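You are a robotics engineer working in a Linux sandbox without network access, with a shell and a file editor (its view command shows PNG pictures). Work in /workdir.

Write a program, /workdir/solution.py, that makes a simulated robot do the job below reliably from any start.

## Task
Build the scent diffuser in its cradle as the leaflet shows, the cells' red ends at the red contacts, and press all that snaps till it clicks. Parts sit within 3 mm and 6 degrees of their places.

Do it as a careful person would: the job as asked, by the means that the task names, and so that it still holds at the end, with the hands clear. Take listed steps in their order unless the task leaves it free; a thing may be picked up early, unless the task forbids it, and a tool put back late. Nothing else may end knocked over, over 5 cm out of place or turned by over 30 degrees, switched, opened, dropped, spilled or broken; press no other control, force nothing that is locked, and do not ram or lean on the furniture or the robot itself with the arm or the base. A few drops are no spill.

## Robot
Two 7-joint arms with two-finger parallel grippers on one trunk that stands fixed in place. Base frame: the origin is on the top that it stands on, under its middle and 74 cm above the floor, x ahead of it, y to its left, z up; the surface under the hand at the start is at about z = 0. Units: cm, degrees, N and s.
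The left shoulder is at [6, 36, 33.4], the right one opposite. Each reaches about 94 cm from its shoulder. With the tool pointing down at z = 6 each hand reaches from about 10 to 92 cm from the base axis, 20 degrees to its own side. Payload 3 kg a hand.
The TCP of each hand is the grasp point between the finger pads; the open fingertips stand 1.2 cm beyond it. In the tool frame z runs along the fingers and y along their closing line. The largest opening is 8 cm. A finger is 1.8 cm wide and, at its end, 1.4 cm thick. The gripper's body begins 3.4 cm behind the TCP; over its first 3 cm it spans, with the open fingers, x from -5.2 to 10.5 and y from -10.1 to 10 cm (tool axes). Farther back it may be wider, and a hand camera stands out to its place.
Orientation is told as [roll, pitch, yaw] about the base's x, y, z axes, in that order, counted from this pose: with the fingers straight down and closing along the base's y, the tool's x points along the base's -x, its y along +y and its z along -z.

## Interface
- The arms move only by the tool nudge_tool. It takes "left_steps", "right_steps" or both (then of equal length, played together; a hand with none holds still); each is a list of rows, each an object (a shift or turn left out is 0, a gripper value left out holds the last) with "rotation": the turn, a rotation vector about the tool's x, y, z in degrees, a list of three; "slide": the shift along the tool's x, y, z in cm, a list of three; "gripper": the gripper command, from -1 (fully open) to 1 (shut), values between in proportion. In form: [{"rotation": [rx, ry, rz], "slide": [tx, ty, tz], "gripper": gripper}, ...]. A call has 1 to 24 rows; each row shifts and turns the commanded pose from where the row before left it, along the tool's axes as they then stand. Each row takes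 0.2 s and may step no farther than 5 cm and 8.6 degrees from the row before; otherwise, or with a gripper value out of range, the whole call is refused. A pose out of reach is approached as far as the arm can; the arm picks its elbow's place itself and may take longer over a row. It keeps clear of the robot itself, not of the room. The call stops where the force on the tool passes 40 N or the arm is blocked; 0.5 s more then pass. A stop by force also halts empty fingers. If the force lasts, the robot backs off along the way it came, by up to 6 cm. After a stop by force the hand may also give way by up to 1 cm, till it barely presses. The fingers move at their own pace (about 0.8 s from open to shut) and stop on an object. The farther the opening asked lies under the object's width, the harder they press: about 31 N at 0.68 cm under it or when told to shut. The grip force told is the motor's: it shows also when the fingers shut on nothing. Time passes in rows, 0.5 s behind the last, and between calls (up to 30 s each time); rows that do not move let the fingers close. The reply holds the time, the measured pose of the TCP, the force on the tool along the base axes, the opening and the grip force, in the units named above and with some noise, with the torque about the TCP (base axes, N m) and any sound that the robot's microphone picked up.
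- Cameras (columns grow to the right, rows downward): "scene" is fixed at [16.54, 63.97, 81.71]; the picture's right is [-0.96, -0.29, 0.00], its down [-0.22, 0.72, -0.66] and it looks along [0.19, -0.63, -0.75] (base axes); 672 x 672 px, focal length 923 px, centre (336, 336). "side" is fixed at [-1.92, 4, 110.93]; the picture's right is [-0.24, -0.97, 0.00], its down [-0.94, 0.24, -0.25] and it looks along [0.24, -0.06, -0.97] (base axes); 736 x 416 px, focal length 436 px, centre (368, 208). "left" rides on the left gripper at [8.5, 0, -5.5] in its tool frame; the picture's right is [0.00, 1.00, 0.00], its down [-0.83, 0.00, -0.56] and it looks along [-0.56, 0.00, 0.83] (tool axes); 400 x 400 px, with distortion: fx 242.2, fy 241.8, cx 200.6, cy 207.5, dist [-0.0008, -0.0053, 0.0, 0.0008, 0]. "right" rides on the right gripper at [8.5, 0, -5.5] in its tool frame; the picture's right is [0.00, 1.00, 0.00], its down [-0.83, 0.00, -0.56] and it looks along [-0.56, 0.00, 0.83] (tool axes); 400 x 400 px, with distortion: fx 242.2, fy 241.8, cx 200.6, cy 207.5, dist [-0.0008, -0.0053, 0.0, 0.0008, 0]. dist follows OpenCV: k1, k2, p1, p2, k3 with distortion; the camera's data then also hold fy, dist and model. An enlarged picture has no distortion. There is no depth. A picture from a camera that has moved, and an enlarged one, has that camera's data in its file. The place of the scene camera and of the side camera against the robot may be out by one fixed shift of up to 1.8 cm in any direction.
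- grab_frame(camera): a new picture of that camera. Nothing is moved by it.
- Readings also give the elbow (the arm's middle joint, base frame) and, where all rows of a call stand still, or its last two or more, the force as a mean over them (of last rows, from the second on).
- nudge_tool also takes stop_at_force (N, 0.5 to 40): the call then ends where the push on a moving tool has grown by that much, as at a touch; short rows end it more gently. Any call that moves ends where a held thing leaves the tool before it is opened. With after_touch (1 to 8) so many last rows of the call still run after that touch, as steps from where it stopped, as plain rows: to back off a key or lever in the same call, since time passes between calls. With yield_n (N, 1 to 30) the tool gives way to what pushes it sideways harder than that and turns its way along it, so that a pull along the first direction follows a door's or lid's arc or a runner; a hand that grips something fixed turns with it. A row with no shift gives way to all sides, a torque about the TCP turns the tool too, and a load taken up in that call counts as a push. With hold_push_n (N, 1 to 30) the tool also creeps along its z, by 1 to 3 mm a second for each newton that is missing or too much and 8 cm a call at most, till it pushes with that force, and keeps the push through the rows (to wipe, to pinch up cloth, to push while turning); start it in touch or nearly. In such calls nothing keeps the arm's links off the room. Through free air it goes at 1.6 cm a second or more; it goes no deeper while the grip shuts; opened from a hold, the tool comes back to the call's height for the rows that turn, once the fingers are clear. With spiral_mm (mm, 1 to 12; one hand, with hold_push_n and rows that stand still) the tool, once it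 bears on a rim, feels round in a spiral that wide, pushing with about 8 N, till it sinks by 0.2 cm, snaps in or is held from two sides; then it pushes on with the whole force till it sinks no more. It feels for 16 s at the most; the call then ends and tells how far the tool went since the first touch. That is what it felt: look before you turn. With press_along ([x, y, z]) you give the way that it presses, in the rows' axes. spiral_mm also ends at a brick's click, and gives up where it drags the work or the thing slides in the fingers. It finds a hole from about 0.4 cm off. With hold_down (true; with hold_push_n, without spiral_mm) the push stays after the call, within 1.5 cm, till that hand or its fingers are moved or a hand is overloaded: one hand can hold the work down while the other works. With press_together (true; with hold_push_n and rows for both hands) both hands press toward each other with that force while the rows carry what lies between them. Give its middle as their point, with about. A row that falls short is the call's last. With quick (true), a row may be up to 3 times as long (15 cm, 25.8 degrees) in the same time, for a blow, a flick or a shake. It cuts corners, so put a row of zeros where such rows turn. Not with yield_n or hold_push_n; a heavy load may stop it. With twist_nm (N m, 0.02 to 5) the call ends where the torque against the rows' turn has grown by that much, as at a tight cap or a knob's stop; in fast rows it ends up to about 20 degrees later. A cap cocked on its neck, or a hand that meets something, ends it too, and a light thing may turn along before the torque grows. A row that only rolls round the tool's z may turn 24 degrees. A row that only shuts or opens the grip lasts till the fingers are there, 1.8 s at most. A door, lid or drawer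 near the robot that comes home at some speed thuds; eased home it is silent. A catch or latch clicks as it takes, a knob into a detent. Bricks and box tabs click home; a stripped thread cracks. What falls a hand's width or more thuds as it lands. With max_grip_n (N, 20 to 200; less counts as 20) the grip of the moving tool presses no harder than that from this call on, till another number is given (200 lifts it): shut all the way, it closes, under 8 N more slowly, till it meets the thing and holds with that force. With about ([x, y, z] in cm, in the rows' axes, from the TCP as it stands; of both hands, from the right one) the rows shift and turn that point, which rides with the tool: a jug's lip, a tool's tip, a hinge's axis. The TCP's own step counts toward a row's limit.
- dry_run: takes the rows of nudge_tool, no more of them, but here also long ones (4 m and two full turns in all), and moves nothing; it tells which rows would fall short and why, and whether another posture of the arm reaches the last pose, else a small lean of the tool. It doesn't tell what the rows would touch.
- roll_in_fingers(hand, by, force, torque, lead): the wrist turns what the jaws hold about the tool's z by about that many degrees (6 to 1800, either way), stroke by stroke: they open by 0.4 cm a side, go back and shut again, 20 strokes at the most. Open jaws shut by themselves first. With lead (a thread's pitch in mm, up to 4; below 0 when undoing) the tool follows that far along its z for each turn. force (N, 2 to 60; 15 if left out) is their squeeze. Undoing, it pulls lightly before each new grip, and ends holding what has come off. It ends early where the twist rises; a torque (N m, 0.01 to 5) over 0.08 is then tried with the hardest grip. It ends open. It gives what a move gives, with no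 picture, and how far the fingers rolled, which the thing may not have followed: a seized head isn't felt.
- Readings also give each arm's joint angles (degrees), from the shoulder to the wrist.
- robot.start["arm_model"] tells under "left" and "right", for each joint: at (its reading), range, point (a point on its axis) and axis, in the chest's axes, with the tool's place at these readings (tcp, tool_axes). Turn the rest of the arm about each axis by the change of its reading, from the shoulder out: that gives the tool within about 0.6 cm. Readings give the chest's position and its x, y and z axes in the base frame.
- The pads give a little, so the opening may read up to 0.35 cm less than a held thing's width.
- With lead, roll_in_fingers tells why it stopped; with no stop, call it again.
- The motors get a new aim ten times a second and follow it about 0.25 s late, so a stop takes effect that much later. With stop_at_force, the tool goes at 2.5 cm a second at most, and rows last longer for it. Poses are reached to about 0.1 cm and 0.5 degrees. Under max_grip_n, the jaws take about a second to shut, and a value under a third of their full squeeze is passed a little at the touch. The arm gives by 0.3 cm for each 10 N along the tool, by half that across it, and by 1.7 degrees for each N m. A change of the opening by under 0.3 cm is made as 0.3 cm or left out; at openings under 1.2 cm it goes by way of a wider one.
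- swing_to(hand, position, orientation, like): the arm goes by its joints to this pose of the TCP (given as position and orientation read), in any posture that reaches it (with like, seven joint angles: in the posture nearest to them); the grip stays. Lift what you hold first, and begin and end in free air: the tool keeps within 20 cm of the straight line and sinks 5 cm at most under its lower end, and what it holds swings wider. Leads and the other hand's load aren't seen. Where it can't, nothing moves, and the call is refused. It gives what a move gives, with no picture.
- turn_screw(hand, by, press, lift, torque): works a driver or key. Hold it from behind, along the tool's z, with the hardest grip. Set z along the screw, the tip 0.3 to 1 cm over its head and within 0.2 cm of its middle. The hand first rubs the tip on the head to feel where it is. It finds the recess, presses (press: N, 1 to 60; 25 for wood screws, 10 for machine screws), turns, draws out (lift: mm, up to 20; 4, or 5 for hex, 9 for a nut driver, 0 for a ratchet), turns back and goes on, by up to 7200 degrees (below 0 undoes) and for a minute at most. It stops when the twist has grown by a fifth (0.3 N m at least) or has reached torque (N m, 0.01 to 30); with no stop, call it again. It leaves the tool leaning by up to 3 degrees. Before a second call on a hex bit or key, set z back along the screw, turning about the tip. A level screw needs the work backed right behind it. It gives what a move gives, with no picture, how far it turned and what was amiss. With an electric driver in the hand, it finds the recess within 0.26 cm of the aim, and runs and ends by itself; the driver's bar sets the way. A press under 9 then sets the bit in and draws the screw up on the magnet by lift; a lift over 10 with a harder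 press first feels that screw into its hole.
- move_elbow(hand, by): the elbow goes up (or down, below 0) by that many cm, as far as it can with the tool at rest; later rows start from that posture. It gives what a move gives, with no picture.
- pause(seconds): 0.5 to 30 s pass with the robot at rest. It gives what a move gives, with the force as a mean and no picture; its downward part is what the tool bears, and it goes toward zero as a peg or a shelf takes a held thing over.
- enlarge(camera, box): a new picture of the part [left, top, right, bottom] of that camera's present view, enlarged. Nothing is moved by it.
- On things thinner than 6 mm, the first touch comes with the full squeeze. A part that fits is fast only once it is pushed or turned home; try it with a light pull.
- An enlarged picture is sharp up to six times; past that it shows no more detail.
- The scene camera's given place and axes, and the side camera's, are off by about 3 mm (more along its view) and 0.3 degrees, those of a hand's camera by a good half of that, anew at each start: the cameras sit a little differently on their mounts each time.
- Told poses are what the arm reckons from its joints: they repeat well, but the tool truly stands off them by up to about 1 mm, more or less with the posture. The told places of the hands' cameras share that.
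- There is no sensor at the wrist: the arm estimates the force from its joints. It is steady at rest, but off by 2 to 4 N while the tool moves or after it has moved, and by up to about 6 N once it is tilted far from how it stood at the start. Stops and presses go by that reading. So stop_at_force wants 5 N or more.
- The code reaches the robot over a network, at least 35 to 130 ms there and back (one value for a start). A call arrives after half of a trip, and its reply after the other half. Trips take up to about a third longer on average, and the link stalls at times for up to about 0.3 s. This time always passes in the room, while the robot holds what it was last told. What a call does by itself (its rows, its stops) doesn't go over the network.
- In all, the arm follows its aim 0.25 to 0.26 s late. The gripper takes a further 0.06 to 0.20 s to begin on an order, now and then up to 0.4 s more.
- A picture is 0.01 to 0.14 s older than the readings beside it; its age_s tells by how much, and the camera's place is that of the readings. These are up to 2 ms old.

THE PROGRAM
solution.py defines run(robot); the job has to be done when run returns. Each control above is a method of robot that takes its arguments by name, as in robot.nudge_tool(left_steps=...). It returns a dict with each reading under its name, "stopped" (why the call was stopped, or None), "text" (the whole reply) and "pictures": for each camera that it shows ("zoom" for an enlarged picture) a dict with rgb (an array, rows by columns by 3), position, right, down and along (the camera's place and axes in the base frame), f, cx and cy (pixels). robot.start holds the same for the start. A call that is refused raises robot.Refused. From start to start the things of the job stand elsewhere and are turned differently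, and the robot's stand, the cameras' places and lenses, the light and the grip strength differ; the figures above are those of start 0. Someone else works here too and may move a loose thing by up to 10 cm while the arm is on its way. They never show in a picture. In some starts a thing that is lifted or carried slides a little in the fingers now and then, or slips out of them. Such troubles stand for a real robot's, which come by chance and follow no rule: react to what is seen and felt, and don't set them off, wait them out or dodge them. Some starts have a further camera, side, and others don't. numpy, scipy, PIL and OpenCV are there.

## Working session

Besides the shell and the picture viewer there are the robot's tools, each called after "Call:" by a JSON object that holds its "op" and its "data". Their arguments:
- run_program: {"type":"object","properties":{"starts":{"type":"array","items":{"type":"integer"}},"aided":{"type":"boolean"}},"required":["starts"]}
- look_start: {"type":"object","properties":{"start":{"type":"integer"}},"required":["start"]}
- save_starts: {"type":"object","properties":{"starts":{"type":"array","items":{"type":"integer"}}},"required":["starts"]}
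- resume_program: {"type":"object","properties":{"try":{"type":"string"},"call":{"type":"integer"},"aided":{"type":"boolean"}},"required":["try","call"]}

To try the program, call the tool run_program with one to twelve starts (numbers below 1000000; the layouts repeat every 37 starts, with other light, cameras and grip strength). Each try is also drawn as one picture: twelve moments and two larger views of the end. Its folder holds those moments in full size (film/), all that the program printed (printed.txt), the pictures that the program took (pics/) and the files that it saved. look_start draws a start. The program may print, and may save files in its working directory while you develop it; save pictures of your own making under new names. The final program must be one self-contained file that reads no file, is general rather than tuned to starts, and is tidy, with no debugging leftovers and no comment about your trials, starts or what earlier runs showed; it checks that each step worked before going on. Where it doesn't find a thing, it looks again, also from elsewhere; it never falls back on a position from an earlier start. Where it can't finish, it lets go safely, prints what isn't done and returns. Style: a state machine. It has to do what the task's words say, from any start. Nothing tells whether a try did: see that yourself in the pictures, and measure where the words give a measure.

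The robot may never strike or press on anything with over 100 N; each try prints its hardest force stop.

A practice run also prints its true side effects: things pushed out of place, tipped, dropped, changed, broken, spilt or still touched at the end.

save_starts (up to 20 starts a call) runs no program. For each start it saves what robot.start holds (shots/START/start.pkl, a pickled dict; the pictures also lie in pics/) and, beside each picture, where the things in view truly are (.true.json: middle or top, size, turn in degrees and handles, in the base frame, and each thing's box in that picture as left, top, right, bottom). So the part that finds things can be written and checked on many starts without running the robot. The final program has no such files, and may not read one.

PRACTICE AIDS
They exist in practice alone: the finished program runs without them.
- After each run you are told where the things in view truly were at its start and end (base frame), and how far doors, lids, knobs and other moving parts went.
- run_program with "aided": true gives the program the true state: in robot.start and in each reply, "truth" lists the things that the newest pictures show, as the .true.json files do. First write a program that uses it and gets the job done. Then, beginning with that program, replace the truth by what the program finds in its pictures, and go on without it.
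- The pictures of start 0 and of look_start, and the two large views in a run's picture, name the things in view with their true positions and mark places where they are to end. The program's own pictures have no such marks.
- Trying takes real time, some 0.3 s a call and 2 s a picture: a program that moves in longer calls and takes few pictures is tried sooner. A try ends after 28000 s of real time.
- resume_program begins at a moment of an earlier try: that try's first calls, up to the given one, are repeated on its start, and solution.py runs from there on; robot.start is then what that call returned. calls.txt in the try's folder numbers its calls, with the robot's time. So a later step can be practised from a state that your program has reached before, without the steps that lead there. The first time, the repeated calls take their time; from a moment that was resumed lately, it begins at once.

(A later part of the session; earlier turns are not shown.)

View /workdir/tmp/m.png

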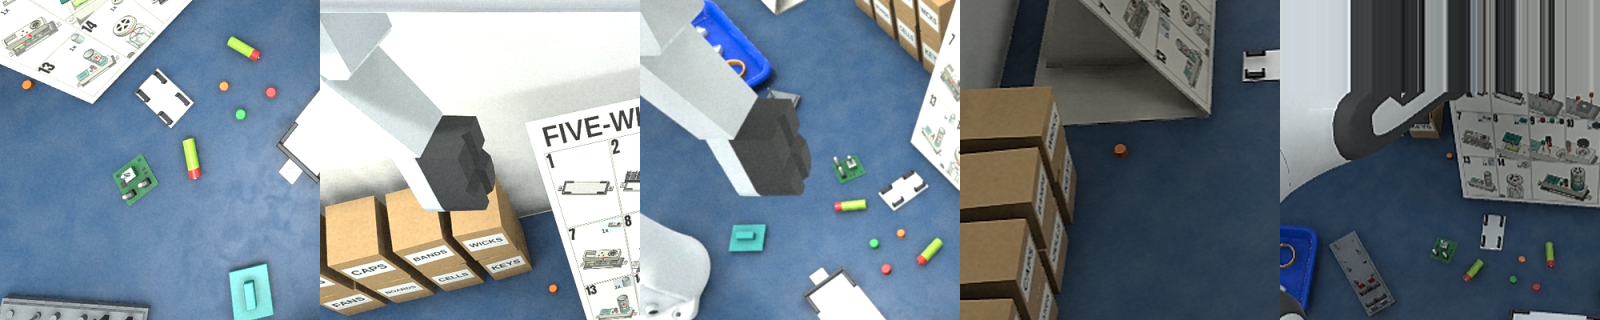

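```bash
cd /workdir && ls && wc -l src/*.py dev/*.py && cat build.sh && cat src/a_geometry.py src/b_shapes.py
```

```text
__pycache__
build.sh
dev
old
pics
runs
shots
solution.py
src
start0
tmp
   242 src/a_geometry.py
   150 src/b_shapes.py
   167 src/c_fitting.py
   216 src/d_hand.py
   135 src/e_kit.py
   183 src/f_finding.py
   143 src/g_bench.py
   241 src/h_planning.py
   451 src/i_machine.py
    40 dev/cal1.py
    50 dev/cal2.py
    15 dev/core.py
    23 dev/dig.py
    60 dev/dl.py
   146 dev/exp.py
   127 dev/hooks.py
     5 dev/ld.py
    20 dev/p_probe.py
    17 dev/p_t2.py
   124 dev/pfit.py
    29 dev/pfit2.py
    17 dev/rect.py
    42 dev/refine.py
    11 dev/snaps.py
    18 dev/stats.py
     7 dev/sub.py
    14 dev/sv.py
    19 dev/t_find.py
    14 dev/t_find2.py
    19 dev/t_none.py
    23 dev/t_plan.py
    11 dev/t_probe.py
    25 dev/t_room.py
    13 dev/t_share.py
     7 dev/tr.py
  2824 total
#!/bin/bash
# build.sh final | build.sh [state.pkl [patch.py]]
cd /workdir
if [ "$1" = final ]; then cat src/*.py > solution.py; else
(cat src/*.py; echo "RESUME='${1:+/workdir/$1}'"; cat dev/hooks.py $2) > solution.py; fi
python -m py_compile solution.py && wc -l solution.py
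import itertools
from contextlib import suppress
from dataclasses import dataclass, field
from functools import cache, cached_property, reduce

import cv2
import numpy as np
from scipy import ndimage
from scipy.spatial.transform import Rotation

# ----------------------------------------------------------------------------
# Poses: 4 x 4 matrices, lengths in cm, angles in degrees
# ----------------------------------------------------------------------------

UP = np.array([0.0, 0.0, 1.0])
POINTING_DOWN = np.diag([-1.0, 1.0, -1.0])


def frame(place=(0, 0, 0), axes=np.eye(3)):
    pose = np.eye(4)
    pose[:3, :3], pose[:3, 3] = axes, place
    return pose


def turn(vector):
    return Rotation.from_rotvec(np.array(vector, float), degrees=True).as_matrix()


def turn_of(axes):
    return Rotation.from_matrix(axes).as_rotvec(degrees=True)


def flat(x=0.0, y=0.0, z=0.0, yaw=0.0):
    return frame((x, y, z), turn((0, 0, yaw)))


def inverse(pose):
    return frame(-pose[:3, :3].T @ pose[:3, 3], pose[:3, :3].T)


def carry(pose, points):
    return np.asarray(points, float) @ pose[:3, :3].T + pose[:3, 3]


def raised(pose, height):
    return flat(z=height) @ pose


def shifted(pose, step):
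    """The pose moved by step[:3] and turned in place by step[3:], both in base axes."""
    step = np.r_[step, np.zeros(6 - len(step))]
    return frame(pose[:3, 3] + step[:3], turn(step[3:]) @ pose[:3, :3])


def step_between(start, end):
    return np.r_[end[:3, 3] - start[:3, 3], turn_of(end[:3, :3] @ start[:3, :3].T)]


def heading(vector):
    return float(np.degrees(np.arctan2(vector[1], vector[0])))


def wrapped(angle, period=360.0):
    return (angle + period / 2) % period - period / 2


def angle_between(a, b):
    return float(np.degrees(np.arctan2(np.linalg.norm(np.cross(a, b)), np.dot(a, b))))


def unit(vector):
    return vector / np.maximum(np.linalg.norm(vector, axis=-1, keepdims=True), 1e-9)


def polar(radius, angle):
    return radius * np.cos(np.radians(angle)), radius * np.sin(np.radians(angle))


def spread(shifts, turns, axes=np.eye(3)):
    """Covariance of a pose, from its standard deviations along and about the given axes."""
    root = np.kron(np.eye(2), axes) * np.r_[shifts, turns]
    return root @ root.T


# ----------------------------------------------------------------------------
# Shapes: the edges that a thing shows, and the solids that hide edges
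# ----------------------------------------------------------------------------

class Shape:
    def __init__(self, pitch=0.2):
        self.pitch = pitch
        self.points, self.tangents = np.zeros((0, 3)), np.zeros((0, 3))
        self.boxes, self.cones, self.flanks = [], [], []

    def _count(self, length, least):
        return max(least, int(length / self.pitch + 0.437))

    def _add(self, points, tangents):
        self.points = np.vstack([self.points, points])
        self.tangents = np.vstack([self.tangents, np.broadcast_to(tangents, points.shape)])
        return self

    def line(self, a, b, margin=0.06):
        a, b = np.array(a, float), np.array(b, float)
        length = np.linalg.norm(b - a)
        share = min(margin / length, 0.3)
        return self._add(a + np.outer(np.linspace(share, 1 - share, self._count(length, 2)), b - a), unit(b - a))

    def loop(self, corners, z, margin=0.06):
        for a, b in zip(corners, corners[1:] + corners[:1]):
            self.line((*a, z), (*b, z), margin)
        return self

    def rectangle(self, x, y, z, margin=0.06):
        return self.loop([(x[0], y[0]), (x[1], y[0]), (x[1], y[1]), (x[0], y[1])], z, margin)

    def arc(self, radius, z, at=(0, 0), start=0.0, end=360.0):
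        count = self._count(np.radians(end - start) * radius, max(2, int((end - start) / 30)))
        angles = start + (np.arange(count) + 0.5) * (end - start) / count
        c, s = polar(1.0, angles)
        return self._add(np.c_[at[0] + radius * c, at[1] + radius * s, np.full(count, z)], np.c_[-s, c, 0 * c])

    def block(self, x, y, z):
        """A box that only hides."""
        self.boxes.append(np.sort([x, y, z], axis=1).T)
        return self

    def box(self, x, y, z, margin=0.06, foot=True, posts=True):
        self.rectangle(x, y, z[1], margin)
        if foot:
            self.rectangle(x, y, z[0], margin)
        if posts:
            for corner in itertools.product(x, y):
                self.line((*corner, z[0]), (*corner, z[1]))
        return self.block(x, y, z)

    def lathe(self, profile, at=(0, 0), rims=None):
        """A turned body; the profile of (radius, z) runs up its outside."""
        for i, (radius, z) in enumerate(profile):
            if radius > 0 and (rims is None or i in rims):
                self.arc(radius, z, at)
        for (r0, z0), (r1, z1) in zip(profile, profile[1:]):
            self.cones.append((*at, r0, z0, r1, z1))
            if z1 - z0 > 0.25:
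                self.flanks.append((*at, r0, z0, r1, z1))
        return self

    def post(self, radius, z, at=(0, 0), chamfer=0.0, foot=True):
        top = [(radius, z[1] - chamfer), (radius - chamfer, z[1])] if chamfer else [(radius, z[1])]
        return self.lathe([(0, z[0]), (radius, z[0]), *top, (0, z[1])], at, (1, 2, 3) if foot else (2, 3))

    @cached_property
    def skin(self):
        """Points all over the surface, about half a cm apart."""
        points = [self.points]
        for low, high in self.boxes:
            x, y = (np.linspace(a, b, 2 + int((b - a) / 0.7)) for a, b in zip(low[:2], high[:2]))
            points.append(list(itertools.product(x, y, high[2:])))
        for x, y, r0, z0, r1, z1 in self.cones:
            for share in np.linspace(0, 1, 2 + int(np.hypot(r1 - r0, z1 - z0) / 0.6)):
                radius = r0 + share * (r1 - r0)
                c, s = polar(radius, np.linspace(0, 360, 4 + int(14 * radius), endpoint=False))
                points.append(np.c_[x + c, y + s, np.full(len(c), z0 + share * (z1 - z0))])
        points = np.vstack(points)
        return points[np.unique(np.round(points / 0.3), axis=0, return_index=True)[1]]

    def edges(self, eye):
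        """Edge points and their directions, with the outlines of round bodies as seen from the eye."""
        points, tangents = [self.points], [self.tangents]
        for x, y, r0, z0, r1, z1 in self.flanks:
            away = max(np.hypot(eye[0] - x, eye[1] - y), 1e-6)
            cosine = (r0 + (r1 - r0) * (eye[2] - z0) / (z1 - z0)) / away
            if abs(cosine) < 1:
                shares = np.linspace(0.15, 0.85, self._count(z1 - z0, 2))
                for side in (-1, 1):
                    c, s = polar(1.0, heading(eye[:2] - (x, y)) + side * np.degrees(np.arccos(cosine)))
                    a, b = np.array([x + r0 * c, y + r0 * s, z0]), np.array([x + r1 * c, y + r1 * s, z1])
                    points.append(a + np.outer(shares, b - a))
                    tangents.append(np.tile(unit(b - a), (len(shares), 1)))
        return np.vstack(points), np.vstack(tangents)

    def hides(self, points, eye, swell=-0.012):
        """Which of the points lie behind one of the solids."""
        rays = eye - points
        reach = np.linalg.norm(rays, axis=1)[:, None]
        rays = rays / reach
        rays[np.abs(rays) < 1e-9] = 1e-9
        hidden = np.zeros(len(points), bool)
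        if self.boxes:
            boxes = np.array(self.boxes) + np.array([-swell, swell])[:, None]
            t = (boxes[None] - points[:, None, None]) / rays[:, None, None]
            enter, leave = t.min(2).max(2), t.max(2).min(2)
            hidden |= ((leave > np.maximum(enter, 0)) & (enter < reach)).any(1)
        if self.cones:
            x, y, r0, z0, r1, z1 = np.array(self.cones, float).T
            px, py, pz = points[:, :1] - x, points[:, 1:2] - y, points[:, 2:] - z0
            dx, dy, dz = rays[:, :1], rays[:, 1:2], rays[:, 2:]
            level = np.abs(z1 - z0) < 1e-6
            t = -pz / dz
            radius = np.hypot(px + t * dx, py + t * dy)
            inside = (radius > np.minimum(r0, r1) - swell - 0.013) & (radius < np.maximum(r0, r1) + swell)
            hidden |= (level & inside & (t > 0.04) & (t < reach)).any(1)
            rise = np.where(level, 1.0, z1 - z0)
            slope = (r1 - r0) / rise
            here = r0 + swell * np.sign(rise) + slope * pz
            a = dx ** 2 + dy ** 2 - (slope * dz) ** 2 + 1e-12
            b = px * dx + py * dy - here * slope * dz
            square = b ** 2 - a * (px ** 2 + py ** 2 - here ** 2)
            for sign in (-1, 1):
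                t = (-b + sign * np.sqrt(np.maximum(square, 0))) / a
                share = (pz + t * dz) / rise
                hidden |= (~level & (square > 0) & (t > 0.06) & (t < reach) & (share > 0) & (share < 1)).any(1)
        return hidden


class Group:
    """Shapes that keep their poses toward each other."""

    def __init__(self, *members):
        self.members = members

    def edges(self, eye):
        each = [(shape.edges(carry(inverse(pose), eye)), pose) for shape, pose in self.members]
        return (np.vstack([carry(pose, points) for (points, _), pose in each]),
                np.vstack([tangents @ pose[:3, :3].T for (_, tangents), pose in each]))

    def hides(self, points, eye, swell=-0.012):
        return hidden_by(self.members, points, eye, swell)

    @cached_property
    def skin(self):
        return np.vstack([carry(pose, shape.skin) for shape, pose in self.members])


def hidden_by(bodies, points, eye, swell):
    hidden = np.zeros(len(points), bool)
    for shape, pose in bodies:
        back = inverse(pose)
        hidden |= shape.hides(carry(back, points), carry(back, eye), swell)
    return hidden



# ----------------------------------------------------------------------------
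# The kit. Each part's origin is under its middle; x runs toward the fan
# ----------------------------------------------------------------------------

SIDES = (-1, 1)
TURRET_X = 5.5
LYING = turn((0, 90, 0))


def both(half):
    return -half, half


def fivefold(shape, corners, z):
    for k in range(5):
        turned = carry(flat(yaw=72 * k), [(*corner, z) for corner in corners])
        for a, b in zip(turned, turned[1:]):
            shape.line(a, b, 0.04)


def cradle_shape():
    shape = Shape().box(both(9.55), both(3.645), (0, 0.58), posts=False)
    for a in SIDES:
        shape.box((a * 9.55, a * 11.65), both(1.18), (0, 0.35), posts=False).block((a * 10.2, a * 11.1), both(0.45), (0, 0.6))
        for x, y in [((8.82, 9.52), both(3.585)), ((5.58, 8.76), (2.936, 3.636)), ((5.58, 8.76), (-3.636, -2.936))]:
            shape.box((a * x[0], a * x[1]), y, (0.6, 1.06))
            shape.box((a * (x[0] + 0.15), a * (x[1] - 0.15)), (y[0] + 0.15, y[1] - 0.15), (1.06, 1.29), foot=False, posts=False)
    return shape


def rack_shape():
    shape = Shape().box(both(3.7), both(2.17), (0, 0.3), posts=False)
    for a, b in itertools.product(SIDES, SIDES):
        across = (b * 1.3, b * 1.9)
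        shape.box((a * 1.55, a * 3.25), across, (0.3, 0.7), posts=False)
        shape.box((a * 1.25, a * 1.55), across, (0.3, 1.4), foot=False).box((a * 3.25, a * 3.55), across, (0.3, 1.4), foot=False)
    return shape


def chassis_shape():
    shape = Shape().box(both(8.8), both(2.9), (0, 0.8)).box(both(8.493), both(2.597), (0.8, 0.92), posts=False)
    shape.box(both(8.37), both(2.475), (0.92, 1.1), foot=False, posts=False)
    for a in SIDES:
        for b in SIDES:
            shape.post(0.373, (1.1, 1.4), (TURRET_X + a * 1.6, b * 1.6)).post(0.373, (1.1, 1.9), (a * 1.6, b * 1.7))
        shape.post(0.167, (1.4, 3.0), (TURRET_X + a * 1.6, a * 1.6), 0.1).post(0.167, (1.9, 2.6), (a * 1.6, 1.7), 0.1)
        for x in (-8.283, -2.917):
            shape.box((x - 0.105, x + 0.105), (a * 0.5, a * 1.7), (1.1, 2.615))
        for x in (-7.0, -4.2):
            clip = (x - 0.29, x + 0.29)
            shape.box(clip, (a * 0.335, a * 1.865), (1.1, 1.49), posts=False)
            shape.box(clip, (a * 0.06, a * 0.335), (1.1, 2.23), foot=False).box(clip, (a * 1.865, a * 2.135), (1.1, 2.23))
    return shape


def fan_shape():
    shape = Shape(0.12).box(both(2.0), both(2.0), (0, 1.0), margin=0.35, posts=False).arc(1.7, 1.0).arc(0.72, 0.95)
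    for corner in itertools.product(both(1.6), repeat=2):
        shape.arc(0.2, 1.0, corner)
    return shape


def board_shape():
    shape = Shape(0.12).box(both(2.2), both(2.3), (0, 0.15), margin=0.3, posts=False)
    shape.box(both(0.68), (0.12, 1.48), (0.15, 1.16), foot=False).post(0.3, (1.16, 2.77), (0, 0.8), 0.1, foot=False)
    for a in SIDES:
        shape.arc(0.2, 0.15, (a * 1.6, 1.7)).box((a * 0.664, a * 1.536), (-1.736, -0.864), (0.15, 0.92))
        shape.post(0.22, (0.92, 2.8), (a * 1.1, -1.3), 0.1)
    return shape


def cell_shape():
    body = Shape(0.1).lathe([(0, -2.5), (0.71, -2.5), (0.71, 1.25), (0.71, 2.32), (0, 2.32)])
    return Group((body, frame((0, 0, 0.71), LYING)))


def cover_shape():
    shape = Shape().box(both(8.8), both(2.9), (0, 2.9)).rectangle((-7.98, -3.2), both(2.085), 2.9)
    shape.lathe([(2.317, 2.9), (2.317, 3.25), (2.2, 3.39), (2.037, 3.29), (2.037, 2.9)], (TURRET_X, 0))
    shape.arc(1.48, 2.9, (TURRET_X, 0)).arc(0.4, 2.9, (0, 0.8))
    for a in SIDES:
        shape.arc(0.32, 2.9, (a * 1.1, -1.3)).arc(0.25, 2.9, (a * 1.1, -2.455))
    return shape


def hatch_shape():
    shape = Shape(0.12).box(both(2.632), both(2.334), (0.5, 0.65), posts=False).box(both(1.35), both(0.596), (0.65, 1.515))
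    return shape.rectangle(both(1.265), both(0.51), 1.6).block(both(2.35), both(2.05), (0, 0.5))


def knob_shape():
    return Shape(0.08).lathe([(0, 0), (0.922, 0), (0.922, 0.92), (0.91, 1.5), (0, 1.5)])


def button_shape(radius, height):
    return Shape(0.08).post(radius, (0, height), chamfer=0.125)


def filter_shape(opening=8.0):
    """The soft pad, between fingers that are this far open along its y."""
    shape = Shape(0.12).lathe([(0, 0), (1.85, 0), (1.97, 0.12), (1.97, 0.78), (1.85, 0.9), (0, 0.9)], rims=(2, 3, 4))
    share = (opening + 0.16) / 3.94
    if share < 1:
        stretch, half = (share ** -0.5, share, 1), opening / 2
        shape.points, shape.tangents = shape.points * stretch, unit(shape.tangents * stretch)
        shape.cones, shape.flanks = [(0, 0, half, 0, half, 0.9), (0, 0, half, 0.9, 0, 0.9)], []
    return shape


def cup_shape():
    profile = [(0, 0), (2.75, 0), (2.75, 1.89), (2.45, 1.89), (2.45, 3.15), (2.355, 3.29), (2.25, 3.29),
               (2.146, 3.13), (2.146, 1.7), (0, 1.7)]
    shape = Shape(0.15).lathe(profile, rims=range(1, 8))
    for k in range(5):
        shape.arc(0.645, 1.89, polar(1.13, 72 * k)).arc(0.34, 1.89, polar(1.13, 72 * k))
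    return shape


def bundle_shape():
    shape = Shape(0.1).arc(2.07, 3.78).arc(2.07, 4.09)
    shape.cones += [(0, 0, 1.8, 0.6, 1.8, 5.87), (0, 0, 1.95, 5.87, 1.95, 6.8), (0, 0, 1.95, 6.8, 0, 6.8)]
    for b in SIDES:
        fivefold(shape, [(0.309, b * 0.167), (1.597, b * 1.104)], 6.8)
        fivefold(shape, [(0.41, b * 0.135), (1.52, b * 0.943)], 6.8)
        fivefold(shape, [(1.859, 0), (1.824, b * 0.45), (1.71, b * 0.85)], 6.8)
        fivefold(shape, [(1.9, 0), (1.86, b * 0.45), (1.75, b * 0.85)], 0.86)
        for z in (5.87, 6.8):
            fivefold(shape, [(1.966, 0), (1.922, b * 0.5), (1.806, b * 0.95)], z)
    return shape


class Clear(Shape):
    def hides(self, points, eye, swell=0.0):
        return np.zeros(len(points), bool)


def sleeve_shape():
    return Clear(0.15).lathe([(2.762, 0), (2.762, 6.8)]).arc(2.56, 0).arc(2.56, 6.8)


def vent_cap_shape():
    profile = [(0, 0), (2.4, 0), (2.4, 0.7), (2.766, 0.7), (2.766, 1.69), (2.466, 2.0), (0, 2.0)]
    shape = Shape(0.12).lathe(profile, rims=(3, 4, 5))
    for b in SIDES:
        fivefold(shape, [(0.68, b * 0.13), (1.35, b * 0.62)], 2.0)
    for k in range(5):
        shape.arc(1.67, 2.0, start=72 * k - 19, end=72 * k + 19)
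    return shape
```

```bash
cd /workdir && cat src/c_fitting.py src/d_hand.py
```

```text
# ----------------------------------------------------------------------------
# Pictures, and fitting a shape's edges to them
# ----------------------------------------------------------------------------

class Picture:
    """One pinhole picture from a hand; the camera's pose has the axes right, down and along."""

    def __init__(self, data, pose, hand):
        self.rgb, self.pose, self.eye, self.hand = data["rgb"], pose, pose[:3, 3], hand
        self.f, self.centre = data["f"], np.array([data["cx"], data["cy"]]) - 0.5
        self.size = np.array(self.rgb.shape[1::-1])

    @cached_property
    def soft(self):
        return cv2.GaussianBlur(self.rgb.astype(np.float32), (0, 0), 0.8)

    def project(self, points):
        local = (np.asarray(points, float) - self.eye) @ self.pose[:3, :3]
        depth = np.maximum(local[..., 2], 1e-3)
        return self.centre + self.f * local[..., :2] / depth[..., None], depth

    def shows(self, pixels, margin=0.0):
        return ((pixels >= margin) & (pixels <= self.size - 1 - margin)).all(-1)

    def sample(self, pixels, image=None):
        pixels = np.asarray(pixels, np.float32)
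        return cv2.remap(self.soft if image is None else image, pixels[..., 0], pixels[..., 1],
                         cv2.INTER_LINEAR, borderMode=cv2.BORDER_REPLICATE)

    def on_plane(self, pixels, z):
        local = (np.asarray(pixels, float) - self.centre) / self.f
        rays = np.concatenate([local, np.ones_like(local[..., :1])], -1) @ self.pose[:3, :3].T
        return self.eye + rays * ((z - self.eye[2]) / np.minimum(rays[..., 2], -1e-6))[..., None]


@dataclass
class Fit:
    pose: np.ndarray
    cov: np.ndarray
    support: float = 0.0
    count: int = 0


@dataclass
class Crossings:
    """For each visible edge point: the picture's edges across it, in cm, and how a step of the pose moves it."""
    offsets: np.ndarray
    strengths: np.ndarray
    levers: np.ndarray
    pixel: np.ndarray
    index: np.ndarray

    def agreement(self, steps, blur):
        width = np.maximum(blur, 1.1 * self.pixel).astype(np.float32)[:, None, None]
        moved = (self.levers @ steps.T).astype(np.float32)[:, None, :]
        miss = (self.offsets[:, :, None] - moved) / width
        return self.strengths[:, :, None] * np.exp(-0.5 * np.minimum(miss * miss, 50))


def visible_edges(shape, pose, eye, blockers):
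    local_eye = carry(inverse(pose), eye)
    points, tangents = shape.edges(local_eye)
    index = np.flatnonzero(~shape.hides(points, local_eye))
    index = index[~hidden_by(blockers, carry(pose, points[index]), eye, 0.02)]
    return carry(pose, points[index]), tangents[index] @ pose[:3, :3].T, index


def edges_across(picture, pixels, normals, reach, keep=6):
    """The strongest edges within reach pixels along each normal: their offsets, and strengths from 0 to 1."""
    along = np.arange(-reach - 2, reach + 3)
    lines = pixels[:, None] + normals[:, None] * along[:, None]
    sideways = normals[:, None, ::-1] * (1, -1)
    profile = sum(picture.sample(lines + k * sideways) for k in (-4, -2, 0, 2, 4)) / 5
    profile = np.sqrt(profile + 8) * 16
    slope = np.linalg.norm(profile[:, 2:] - profile[:, :-2], axis=2) / 2
    slope *= picture.shows(lines[:, 1:-1], 1)
    before, here, after = slope[:, :-2], slope[:, 1:-1], slope[:, 2:]
    floor = 1.2 + 2.0 * np.percentile(here, 35)
    strength = np.where((here > before) & (here >= after), here ** 3 / (here ** 3 + floor ** 3), 0)
    strength *= 0.75 + 0.25 * here / (here + 6 * floor)
    offset = along[2:-2] + 0.5 * (before - after) / np.minimum(before - 2 * here + after, -1e-6)
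    best = np.argsort(-strength, axis=1)[:, :keep]
    return np.take_along_axis(offset, best, 1), np.take_along_axis(strength, best, 1)


def crossings(shape, pose, pictures, blockers, reach):
    found, seen = [], {}
    for picture in pictures:
        key = tuple(np.round(picture.eye, 1))
        if key not in seen:
            seen[key] = visible_edges(shape, pose, picture.eye, blockers)
        points, tangents, index = seen[key]
        pixels, depth = picture.project(points)
        run = (picture.project(points + 0.01 * tangents)[0] - pixels) * (depth / picture.f / 0.01)[:, None]
        use = picture.shows(pixels, 4) & (np.linalg.norm(run, axis=1) > 0.25) & (depth > 2)
        if not use.any():
            continue
        points, pixels, pixel = points[use], pixels[use], depth[use] / picture.f
        normals = unit(run[use])[:, ::-1] * (1, -1)
        offsets, strengths = edges_across(picture, pixels, normals, int(np.clip(reach / np.median(pixel), 4, 70)))
        inward = -((pixels - picture.centre) * normals).sum(1) / picture.f
        push = np.c_[normals, inward] @ picture.pose[:3, :3].T
        levers = np.c_[push, np.radians(np.cross(points - pose[:3, 3], push))]
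        found.append((offsets * pixel[:, None], strengths, levers, pixel, index[use]))
    if sum(len(item[0]) for item in found) < 8:
        return None
    offsets, strengths, levers, pixel, index = (np.concatenate(column) for column in zip(*found))
    return Crossings(offsets.astype(np.float32), strengths.astype(np.float32), levers, pixel, index)


def settle(cross, step, pull, prior, blurs):
    """Robust least squares on the step; pull is the way back to the expected pose, prior its information."""
    rows = np.arange(len(cross.pixel))
    information = prior
    for blur in blurs:
        agreement = cross.agreement(step[None], blur)[:, :, 0]
        best = agreement.argmax(1)
        weight = agreement[rows, best] / (np.maximum(blur, 1.1 * cross.pixel) ** 2) * min(1.0, 120 / len(rows))
        weighted = cross.levers.T * weight
        information = prior + weighted @ cross.levers
        step = np.linalg.solve(information, weighted @ cross.offsets[rows, best] + prior @ pull)
    return step, information


def search(cross, cov, sway):
    """The step within the covariance that lays most edges on the picture's edges."""
    thin = slice(None, None, max(1, len(cross.pixel) // 220))
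    some = Crossings(*(column[thin] for column in vars(cross).values()))
    root = np.linalg.cholesky(cov)
    dice = np.random.default_rng(0)
    tries = dice.normal(size=(900, 6)) * 1.2
    tries[0] = 0
    scale = 1.0
    while True:
        scale *= 0.45
        blur = 0.6 * scale * sway
        score = some.agreement(tries @ root.T, blur).max(1).mean(0) - 0.003 * (tries ** 2).sum(1)
        best = tries[np.argsort(-score)[:12]]
        if blur < 1.5 * np.median(some.pixel):
            return best[0] @ root.T
        tries = np.vstack([best, np.repeat(best, 35, axis=0) + dice.normal(size=(420, 6)) * scale])


def fit_shape(shape, pose, cov, pictures, blockers=()):
    """The pose, near the expected one, at which the shape's edges lie on those of the pictures."""
    probe = crossings(shape, pose, pictures, blockers, 0.0)
    if probe is None:
        return Fit(pose, cov)
    sway = float(np.sqrt(np.einsum("ij,jk,ik->i", probe.levers, cov, probe.levers).mean()))
    found = shifted(pose, search(crossings(shape, pose, pictures, blockers, 3.2 * sway), cov, sway))
    prior = np.linalg.inv(cov)
    for width in (2.5, 1.5):
        cross = crossings(shape, found, pictures, blockers, 0.08)
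        if cross is None:
            return Fit(pose, cov)
        blurs = np.median(cross.pixel) * np.linspace(width, 1.1, 6)
        step, information = settle(cross, np.zeros(6), step_between(found, pose), prior, blurs)
        found = shifted(found, step)
    support = cross.agreement(step[None], 1.5 * np.median(cross.pixel)).max(1).mean()
    return Fit(found, np.linalg.inv(information), float(support), len(cross.pixel))


def best_fit(fits, lead=0.0):
    """The best supported of the fits; a later one has to be better by the lead."""
    return reduce(lambda best, fit: fit if fit.support > best.support + lead else best, fits)



# ----------------------------------------------------------------------------
# One arm with its gripper and camera
# ----------------------------------------------------------------------------

CAMERA_MOUNT = frame((8.5, 0, -5.5), turn((0, -34.216, 0)) @ turn((0, 0, 90)))
FINGERTIP, FINGER_WIDTH, WIDE_OPEN = 1.2, 1.8, 8.0
FINGER_EDGES = [((0.872, 0.913, -0.499), (0.826, 0.924, 0.999)), ((0.85, 0.785, -0.501), (-0.85, 0.786, -0.492)),
                ((0.738, 0.101, 1.107), (0.748, 0.8, 1.122)), ((-0.858, 0.05, -0.481), (-0.865, 0.699, -0.495))]
CAMERA_BOX = np.array([(3.0, -2.2, -9.5), (10.6, 2.2, -4.5)])
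FINGERS, PALM = slice(0, 6), slice(6, 11)  # among the hand's boxes
WRIST_LENGTH, WRIST_OFFSET = 20.7, 8.8
EASY_POSTURE = (-32, 0, 135, 0, 77, 0)      # the joints after the first, with the tool pointing down


def finger_edges(opening):
    shape = Shape(0.05)
    for side, ends in itertools.product(SIDES, FINGER_EDGES):
        shape.line(*[(x, side * (opening / 2 + y), z) for x, y, z in ends], margin=0.08)
    return shape


def hand_shape(opening):
    """The gripper as boxes in the tool frame."""
    shape, gap = Shape(), opening / 2
    for side in SIDES:
        shape.block(both(FINGER_WIDTH / 2), (side * gap, side * (gap + 1.45)), (-0.6, FINGERTIP))
        shape.block(both(1.0), (side * (gap + 0.8), side * (gap + 2.1)), (-1.8, -0.6))
        shape.block(both(1.1), (side * (gap + 1.2), side * (gap + 2.65)), (-3.4, -1.8))
    shape.block(both(2.2), both(10.3), (-4.2, -3.4)).block(both(3.2), both(10.3), (-10.5, -4.2))
    shape.block((-5.2, -3.0), both(2.2), (-9.6, -5.4)).block(both(6.0), both(6.0), (-28.0, -10.5))
    return shape


@cache
def hand_boxes(opening):
    return np.array(hand_shape(opening).boxes + [CAMERA_BOX])


def tool_axes(yaw, lean=0.0):
    """Fingers down, then leaned about their closing line; a lean above 0 lifts the camera."""
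    return turn((0, 0, yaw)) @ turn((0, lean, 0)) @ POINTING_DOWN


def tool_yaw(pose):
    return heading(pose[:3, 1]) - 90


def rows_along(start, poses, pace, twist=8.0):
    rows = []
    for end in poses:
        step = step_between(start, end)
        count = int(np.ceil(max(np.linalg.norm(step[:3]) / pace, np.linalg.norm(step[3:]) / twist, 1e-3)))
        for k in range(count):
            axes = shifted(start, step * k / count)[:3, :3]
            rows.append({"slide": (step[:3] @ axes / count).tolist(), "rotation": (step[3:] @ axes / count).tolist()})
        start = end
    return rows


def apart(a, b):
    """Distance and angle between two poses."""
    return np.linalg.norm(step_between(a, b).reshape(2, 3), axis=1)


class Hand:
    def __init__(self, robot, side):
        self.robot, self.side, self.mount = robot, side, CAMERA_MOUNT
        self.shoulder = np.array(robot.start["chest position"]) + robot.start["arm_model"][side]["point"][0]
        self.outward = np.sign(self.shoulder[1])
        self.roll_middle = -45.0 * self.outward
        self.clicked, self.out_of_reach = False, []
        self.read(robot.start)
        self.lens = robot.start["pictures"][side]
        self.camera_shift = self.lens["position"] - (self.pose @ CAMERA_MOUNT)[:3, 3]

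    def read(self, reply):
        axes = Rotation.from_euler("xyz", reply[f"{self.side}_orientation"], degrees=True).as_matrix()
        self.pose = frame(reply[f"{self.side}_position"], axes @ POINTING_DOWN)
        self.opening = reply[f"{self.side}_gripper_width"]
        self.clicked |= any(word in str(reply.get("heard")) for word in ("snap", "click"))
        self.reply = reply
        return reply

    # Moving

    def send(self, rows, **options):
        """Plays the rows; tells whether they all ran."""
        for first in range(0, len(rows), 24):
            if self.read(self.robot.nudge_tool(**{f"{self.side}_steps": rows[first:first + 24]}, **options))["stopped"]:
                return False
        return True

    def follow(self, poses, pace=4.0, **options):
        return self.send(rows_along(self.pose, poses, pace), **options)

    def reach(self, pose, pace=2.0, within=0.025):
        """Goes to the pose and takes out what the joints' friction leaves."""
        for _ in range(4):
            if not self.follow([pose], pace):
                return False
            if (apart(self.pose, pose) < (within, 10 * within)).all():
                break
        return (apart(self.pose, pose) < (0.3, 2.0)).all()

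    def rise(self, by, pace=1.5):
        return self.follow([raised(self.pose, by)], pace)

    def swing_high(self, pose):
        """A move well above everything on the table."""
        return self.follow(self.arc(self.round_shoulder(self.pose), self.round_shoulder(pose)), 4.8)

    def push(self, force, rows=6, **options):
        """Pushes straight down, however the tool leans."""
        return self.send([{}] * rows, hold_push_n=force, press_along=(-self.pose[2, :3]).tolist(), **options)

    def open_to(self, opening, **options):
        return self.send([{"gripper": float(np.clip(1 - 2 * opening / WIDE_OPEN, -1, 1))}], **options)

    def rest(self, seconds=0.5):
        self.read(self.robot.pause(seconds=seconds))

    def lift_elbow(self):
        self.read(self.robot.move_elbow(hand=self.side, by=30))

    def unwind(self, pose):
        """Brings the arm back to its easy posture, at a pose high in free air."""
        easy = np.array([heading(pose[:2, 3] - self.shoulder[:2]), *EASY_POSTURE])
        if np.abs(self.reply[f"{self.side}_joint angles"] - easy).max() > 35:
            orientation = Rotation.from_matrix(pose[:3, :3] @ POINTING_DOWN).as_euler("xyz", degrees=True)
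            self.read(self.robot.swing_to(hand=self.side, position=pose[:3, 3].tolist(),
                                          orientation=orientation.tolist(), like=easy.tolist()))

    # Reach

    def can_follow(self, poses):
        rows = rows_along(self.pose, poses, 400, 170)
        return f"{self.side} hand would fall short" not in self.robot.dry_run(**{f"{self.side}_steps": rows})

    def strain(self, poses):
        """How near these tool poses are to the limits, at 1, that the reach, the wrist's roll and the other arm set."""
        x, y, z, place = np.moveaxis(poses[..., :3, :], -1, 0)
        away = place - WRIST_LENGTH * z - self.shoulder
        ahead, aside, axial = ((away * axis).sum(-1) for axis in (x, y, z))
        distance = np.hypot(axial, np.hypot(ahead, aside) - WRIST_OFFSET)
        roll = wrapped(np.degrees(np.arctan2(-aside, -ahead)) - self.roll_middle)
        other_arm = np.hypot(away[..., 0], away[..., 1] + 2 * self.shoulder[1])
        strain = np.max([(46 - distance) / 27.5, (distance - 46) / 25, np.abs(roll) / 150, (46 - other_arm) / 24], axis=0)
        for pose in self.out_of_reach:
            near = np.linalg.norm(place - pose[:3, 3], axis=-1) < 2.5
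            strain = strain + near * ((poses[..., :3, :3] * pose[:3, :3]).sum((-1, -2)) > 2.975)
        return strain

    def round_shoulder(self, pose):
        """Distance and bearing from the shoulder, height, the wrist's roll and the tool's lean."""
        away = pose[:2, 3] - self.shoulder[:2]
        roll = self.roll_middle + wrapped(tool_yaw(pose) - heading(away) - self.roll_middle)
        lean = turn_of(turn((0, 0, -tool_yaw(pose))) @ pose[:3, :3] @ POINTING_DOWN)
        return np.r_[np.linalg.norm(away), heading(away), pose[2, 3], roll, lean]

    def pose_at(self, distance, bearing, z, roll=0.0, *lean):
        axes = turn((0, 0, bearing + roll)) @ turn(lean or (0, 0, 0)) @ POINTING_DOWN
        return frame((*(self.shoulder[:2] + polar(distance, bearing)), z), axes)

    def arc(self, a, b):
        """Poses that swing round the shoulder between two places told as by round_shoulder."""
        count = int(np.ceil(max(abs(b[1] - a[1]) / 15, abs(b[3] - a[3]) / 30, 1)))
        return [self.pose_at(*(a + (b - a) * share)) for share in np.linspace(0, 1, count + 1)[1:]]

    # Seeing

    def body(self):
        return hand_shape(self.opening), self.pose

    def enlarge(self, corner, side):
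        box = [int(pixel) for pixel in (*corner, *np.add(corner, side))]
        data = self.robot.enlarge(camera=self.side, box=box)["pictures"]["zoom"]
        axes = Rotation.from_matrix(np.c_[data["right"], data["down"], data["along"]]).as_matrix()
        pose = frame(data["position"] - self.camera_shift, axes) @ inverse(CAMERA_MOUNT) @ self.mount
        return Picture(data, pose, self.body())

    def quarters(self):
        half = len(self.lens["rgb"]) // 2
        return [self.enlarge(corner, half) for corner in itertools.product((0, half), repeat=2)]

    def photograph(self, points, margin=0.3, tiles=2):
        """Enlarged pictures, at most tiles by tiles, of as many of the points as the camera sees."""
        view = Picture(self.lens, self.pose @ self.mount, self.body())
        pixels, depth = view.project(points)
        seen = view.shows(pixels) & (depth > 2)
        if not seen.any():
            return []
        pixels, border = pixels[seen], margin * view.f / np.median(depth[seen])
        low, high = np.maximum(pixels.min(0) - border, 0), np.minimum(pixels.max(0) + border, view.size)
        side = int(np.ceil(max((high - low).max() / tiles, view.size[0] / 6)))
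        if (high - low).max() < view.size[0] / 3.5:
            side = max(side, int(np.ceil((high - low).max())))
        counts = np.ceil((high - low) / side - 1e-6).astype(int)
        pictures = []
        for cell in itertools.product(*map(range, counts)):
            corner = np.clip(np.round((low + high) / 2 + (cell - counts / 2) * side), 0, view.size - side)
            if (np.abs(pixels - corner - side / 2) < side / 2 + border / 2).all(1).any():
                pictures.append(self.enlarge(corner, side))
        return pictures

    def calibrate(self):
        """Finds how the camera sits on its mount from where it sees the fingers."""
        edges, along = finger_edges(self.opening), self.pose[:3, :3] @ self.mount[:3, 2]
        points = carry(self.pose, edges.points)
        pictures = [picture for side in SIDES for picture in self.photograph(points[side * edges.points[:, 1] > 0], 0.5, 1)]
        cov = spread([0.1] * 3, [0.12] * 3)
        cov[:3, :3] += np.outer(along, along) * 0.04
        fit = fit_shape(edges, self.pose, cov, pictures)
        if fit.support > 0.45:
            self.mount = inverse(fit.pose) @ self.pose @ self.mount
        return fit.support > 0.45
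```

```bash
cd /workdir && cat src/e_kit.py
```

```text
# ----------------------------------------------------------------------------
# What is known of each kind of thing, and the leaflet's steps
# ----------------------------------------------------------------------------

LEANS = (0, -16, -8, 8, 15, 22, 30, 38, 46)
ON_ITS_SIDE, END_OVER_END = frame((-3.4, 0, 2.762), LYING), frame((0, 0, 6.8), turn((180, 0, 0)))   # of the sleeve


@dataclass(eq=False)
class Grip:
    pose: np.ndarray  # of the tool, in the part's frame
    width: float
    final: bool       # whether the part can be put in its seat this way


def grips(point, width, yaws=(0,), slides=(0,), final=True):
    """Ways to take a part at the point: from above or leaning, and slid along x only to move it about."""
    found = []
    for yaw, lean, slide in itertools.product(yaws, LEANS, slides):
        cosine, sine = polar(1.0, lean)
        lift = FINGERTIP * (cosine - 1) + FINGER_WIDTH / 2 * abs(sine)
        pose = frame(np.add(point, (slide, 0, lift)), tool_axes(yaw, lean))
        found.append(Grip(pose, width, final and lean <= 30 and slide == 0))
    return found


def sleeve_side_grips():
    """Ways to take the sleeve from its side: near an end to stand it up or lay it down, in the middle to move it."""
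    return [Grip(end @ frame((0, 0, height), tool_axes(0, lean)), 5.52, False)
            for end in (np.eye(4), END_OVER_END) for height, lean in [(5.6, -44), (5.6, -36), (3.4, -90), (3.4, -70)]]


@dataclass(eq=False)
class Kind:
    name: str
    shape: Shape
    colour: str
    period: float = 0                         # the turn about z that leaves it the same; 0 where it is round
    grips: list = field(default_factory=list)
    marks: tuple = ()                         # patches that tell it apart: colour, middle, radius
    rests: tuple = (np.eye(4),)               # the ways in which it may lie on the table
    squeeze: float = 0                        # the opening asked to hold it
    grip_force: float = 200

    @cached_property
    def height(self):
        return self.shape.skin[:, 2].max()

    @cached_property
    def twins(self):
        """The moves that leave the part as it was."""
        return np.array([flat(yaw=yaw) for yaw in np.arange(0, 360, self.period or 15)])


ALONG, ACROSS, FIFTHS = (0, 180), (90, 270), (0, 18, 36, 54)
CRADLE = Kind("cradle", cradle_shape(), "white", 180, marks=[("dark", (a * 9.17, 0, 1.2), 0.25) for a in SIDES])
RACK = Kind("cell rack", rack_shape(), "white", 180,
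            marks=[("dark", (a * 2.4, b * 1.6, 0.8), 0.25) for a in SIDES for b in SIDES])
CHASSIS = Kind("chassis", chassis_shape(), "grey", 360, grips((-0.5, 0, 1.35), 5.8, ALONG, (0, -4.5, 5.5)),
               marks=[("red", (-2.92, b * 1.1, 2.0), 0.4) for b in SIDES])
FAN = Kind("fan", fan_shape(), "dark", 90, grips((0, 0, 1.4), 4.0), marks=[("white", (0, 0, 1.0), 0.45)])
RETAINER = Kind("fan retainer", button_shape(0.6, 0.9), "orange", 0, grips((0, 0, 1.4), 1.2))
BOARD = Kind("circuit board", board_shape(), "green", 360, grips((0, 0.45, 1.55), 1.36, ACROSS) + grips((0, -0.128, 1.5), 3.22, ALONG, final=False),
             marks=[("pale", (0, 0.8, 1.16), 0.55)] + [("neutral", (a * 1.1, -1.3, 0.9), 0.35) for a in SIDES])
CELL = Kind("cell", cell_shape(), "lime", 360,
            grips((0, 0, 1.65), 1.42, ALONG, np.arange(-4, 5) / 2) + grips((0, 0, 1.5), 5.0, ACROSS, final=False),
            marks=[("red", (1.8, 0, 1.1), 0.4)])
COVER = Kind("cover", cover_shape(), "white", 360, grips((0, 0, 2.4), 5.8, ALONG, (0, -5, 5)),
             marks=[("not white", (-5.6, 0, 2.9), 1.7)])
HATCH = Kind("battery hatch", hatch_shape(), "teal", 180,
             grips((0, 0, 2.03), 1.19) + grips((0, 0, 2.03), 2.7, (90,)), marks=[("teal", (0, 0, 1.6), 1.2)])
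RED_CAP = Kind("red key cap", button_shape(0.7, 1.1), "red", 0, grips((0, 0, 1.4), 1.4))
GREEN_CAP = Kind("green key cap", button_shape(0.7, 1.1), "green", 0, grips((0, 0, 1.4), 1.4))
KNOB = Kind("speed knob", knob_shape(), "dark", 0, grips((0, 0, 1.5), 1.85))
FILTER = Kind("filter pad", filter_shape(), "dark", 0, grips((0, 0, 1.7), 4.0), marks=[("dark", (0, 0, 0.9), 0.6)],
              squeeze=3.35)
CUP = Kind("turret cup", cup_shape(), "teal", 72, grips((0, 0, 1.7), 5.5, FIFTHS))
BUNDLE = Kind("tube bundle", bundle_shape(), "pale", 72, grips((0, 0, 6.4), 3.96, (90, 126)),
              marks=[("pale", (0, 0, 6.8), 1.6)])
SLEEVE = Kind("clear sleeve", sleeve_shape(), "hazy", 0, grips((0, 0, 6.0), 5.52) + sleeve_side_grips(),
              rests=(np.eye(4), ON_ITS_SIDE), grip_force=20)
VENT_CAP = Kind("vent cap", vent_cap_shape(), "white", 72, grips((0, 0, 2.0), 5.53, FIFTHS))


@dataclass(eq=False)
class Step:
    kind: Kind
    seat: tuple           # in the chassis' frame
    depth: float          # how far the part goes in
    snaps: bool = True
    straddle: float = 0   # the opening at which the fingertips bear on the part
    let_go: float = 0     # how far above the seat the fingers run out of room


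LEAFLET = [
    Step(CHASSIS, (0, 0, 0), 0.7, snaps=False),
    Step(FAN, (TURRET_X, 0, 1.4), 1.6, snaps=False),
    Step(RETAINER, (TURRET_X + 1.6, 1.6, 2.4), 0.6),
    Step(RETAINER, (TURRET_X - 1.6, -1.6, 2.4), 0.6),
    Step(BOARD, (0, 0, 1.9), 0.7, snaps=False),
    Step(CELL, (-5.6, 1.1, 1.5), 1.4),
    Step(CELL, (-5.6, -1.1, 1.5), 1.4, let_go=1.05),
    Step(COVER, (0, 0, 0.8), 3.9, straddle=3.6),
    Step(HATCH, (-5.6, 0, 3.3), 0.5),
    Step(RED_CAP, (1.1, -1.3, 3.9), 0.8),
    Step(GREEN_CAP, (-1.1, -1.3, 3.9), 0.8),
    Step(KNOB, (0, 0.8, 3.9), 0.9),
    Step(FILTER, (TURRET_X, 0, 3.7), 0.5, snaps=False),
    Step(CUP, (TURRET_X, 0, 3.7), 0.9, straddle=3.6),
    Step(BUNDLE, (TURRET_X, 0, 4.88), 2.3, snaps=False),
    Step(SLEEVE, (TURRET_X, 0, 5.6), 6.1, straddle=4.2),
    Step(VENT_CAP, (TURRET_X, 0, 11.83), 0.7),
]
CRADLE_FLOOR, COVER_TOP = 0.6, 2.9

# The sleeve's ends look alike, but the vent cap snaps into only one. So the cap is tried lightly on the standing sleeve.
TRIAL = Step(VENT_CAP, (0, 0, 6.1), 0.7)
CATCH_HEIGHT = 0.11   # how far above its seat a part rests on its catch


@dataclass(eq=False)
class Thing:
    kind: Kind
    pose: np.ndarray
    rating: float = 1.0

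    def points(self):
        return carry(self.pose, self.kind.shape.skin)

    def upright(self):
        return self.pose[2, 2] > 0.9

    def body(self):
        return self.kind.shape, self.pose
```

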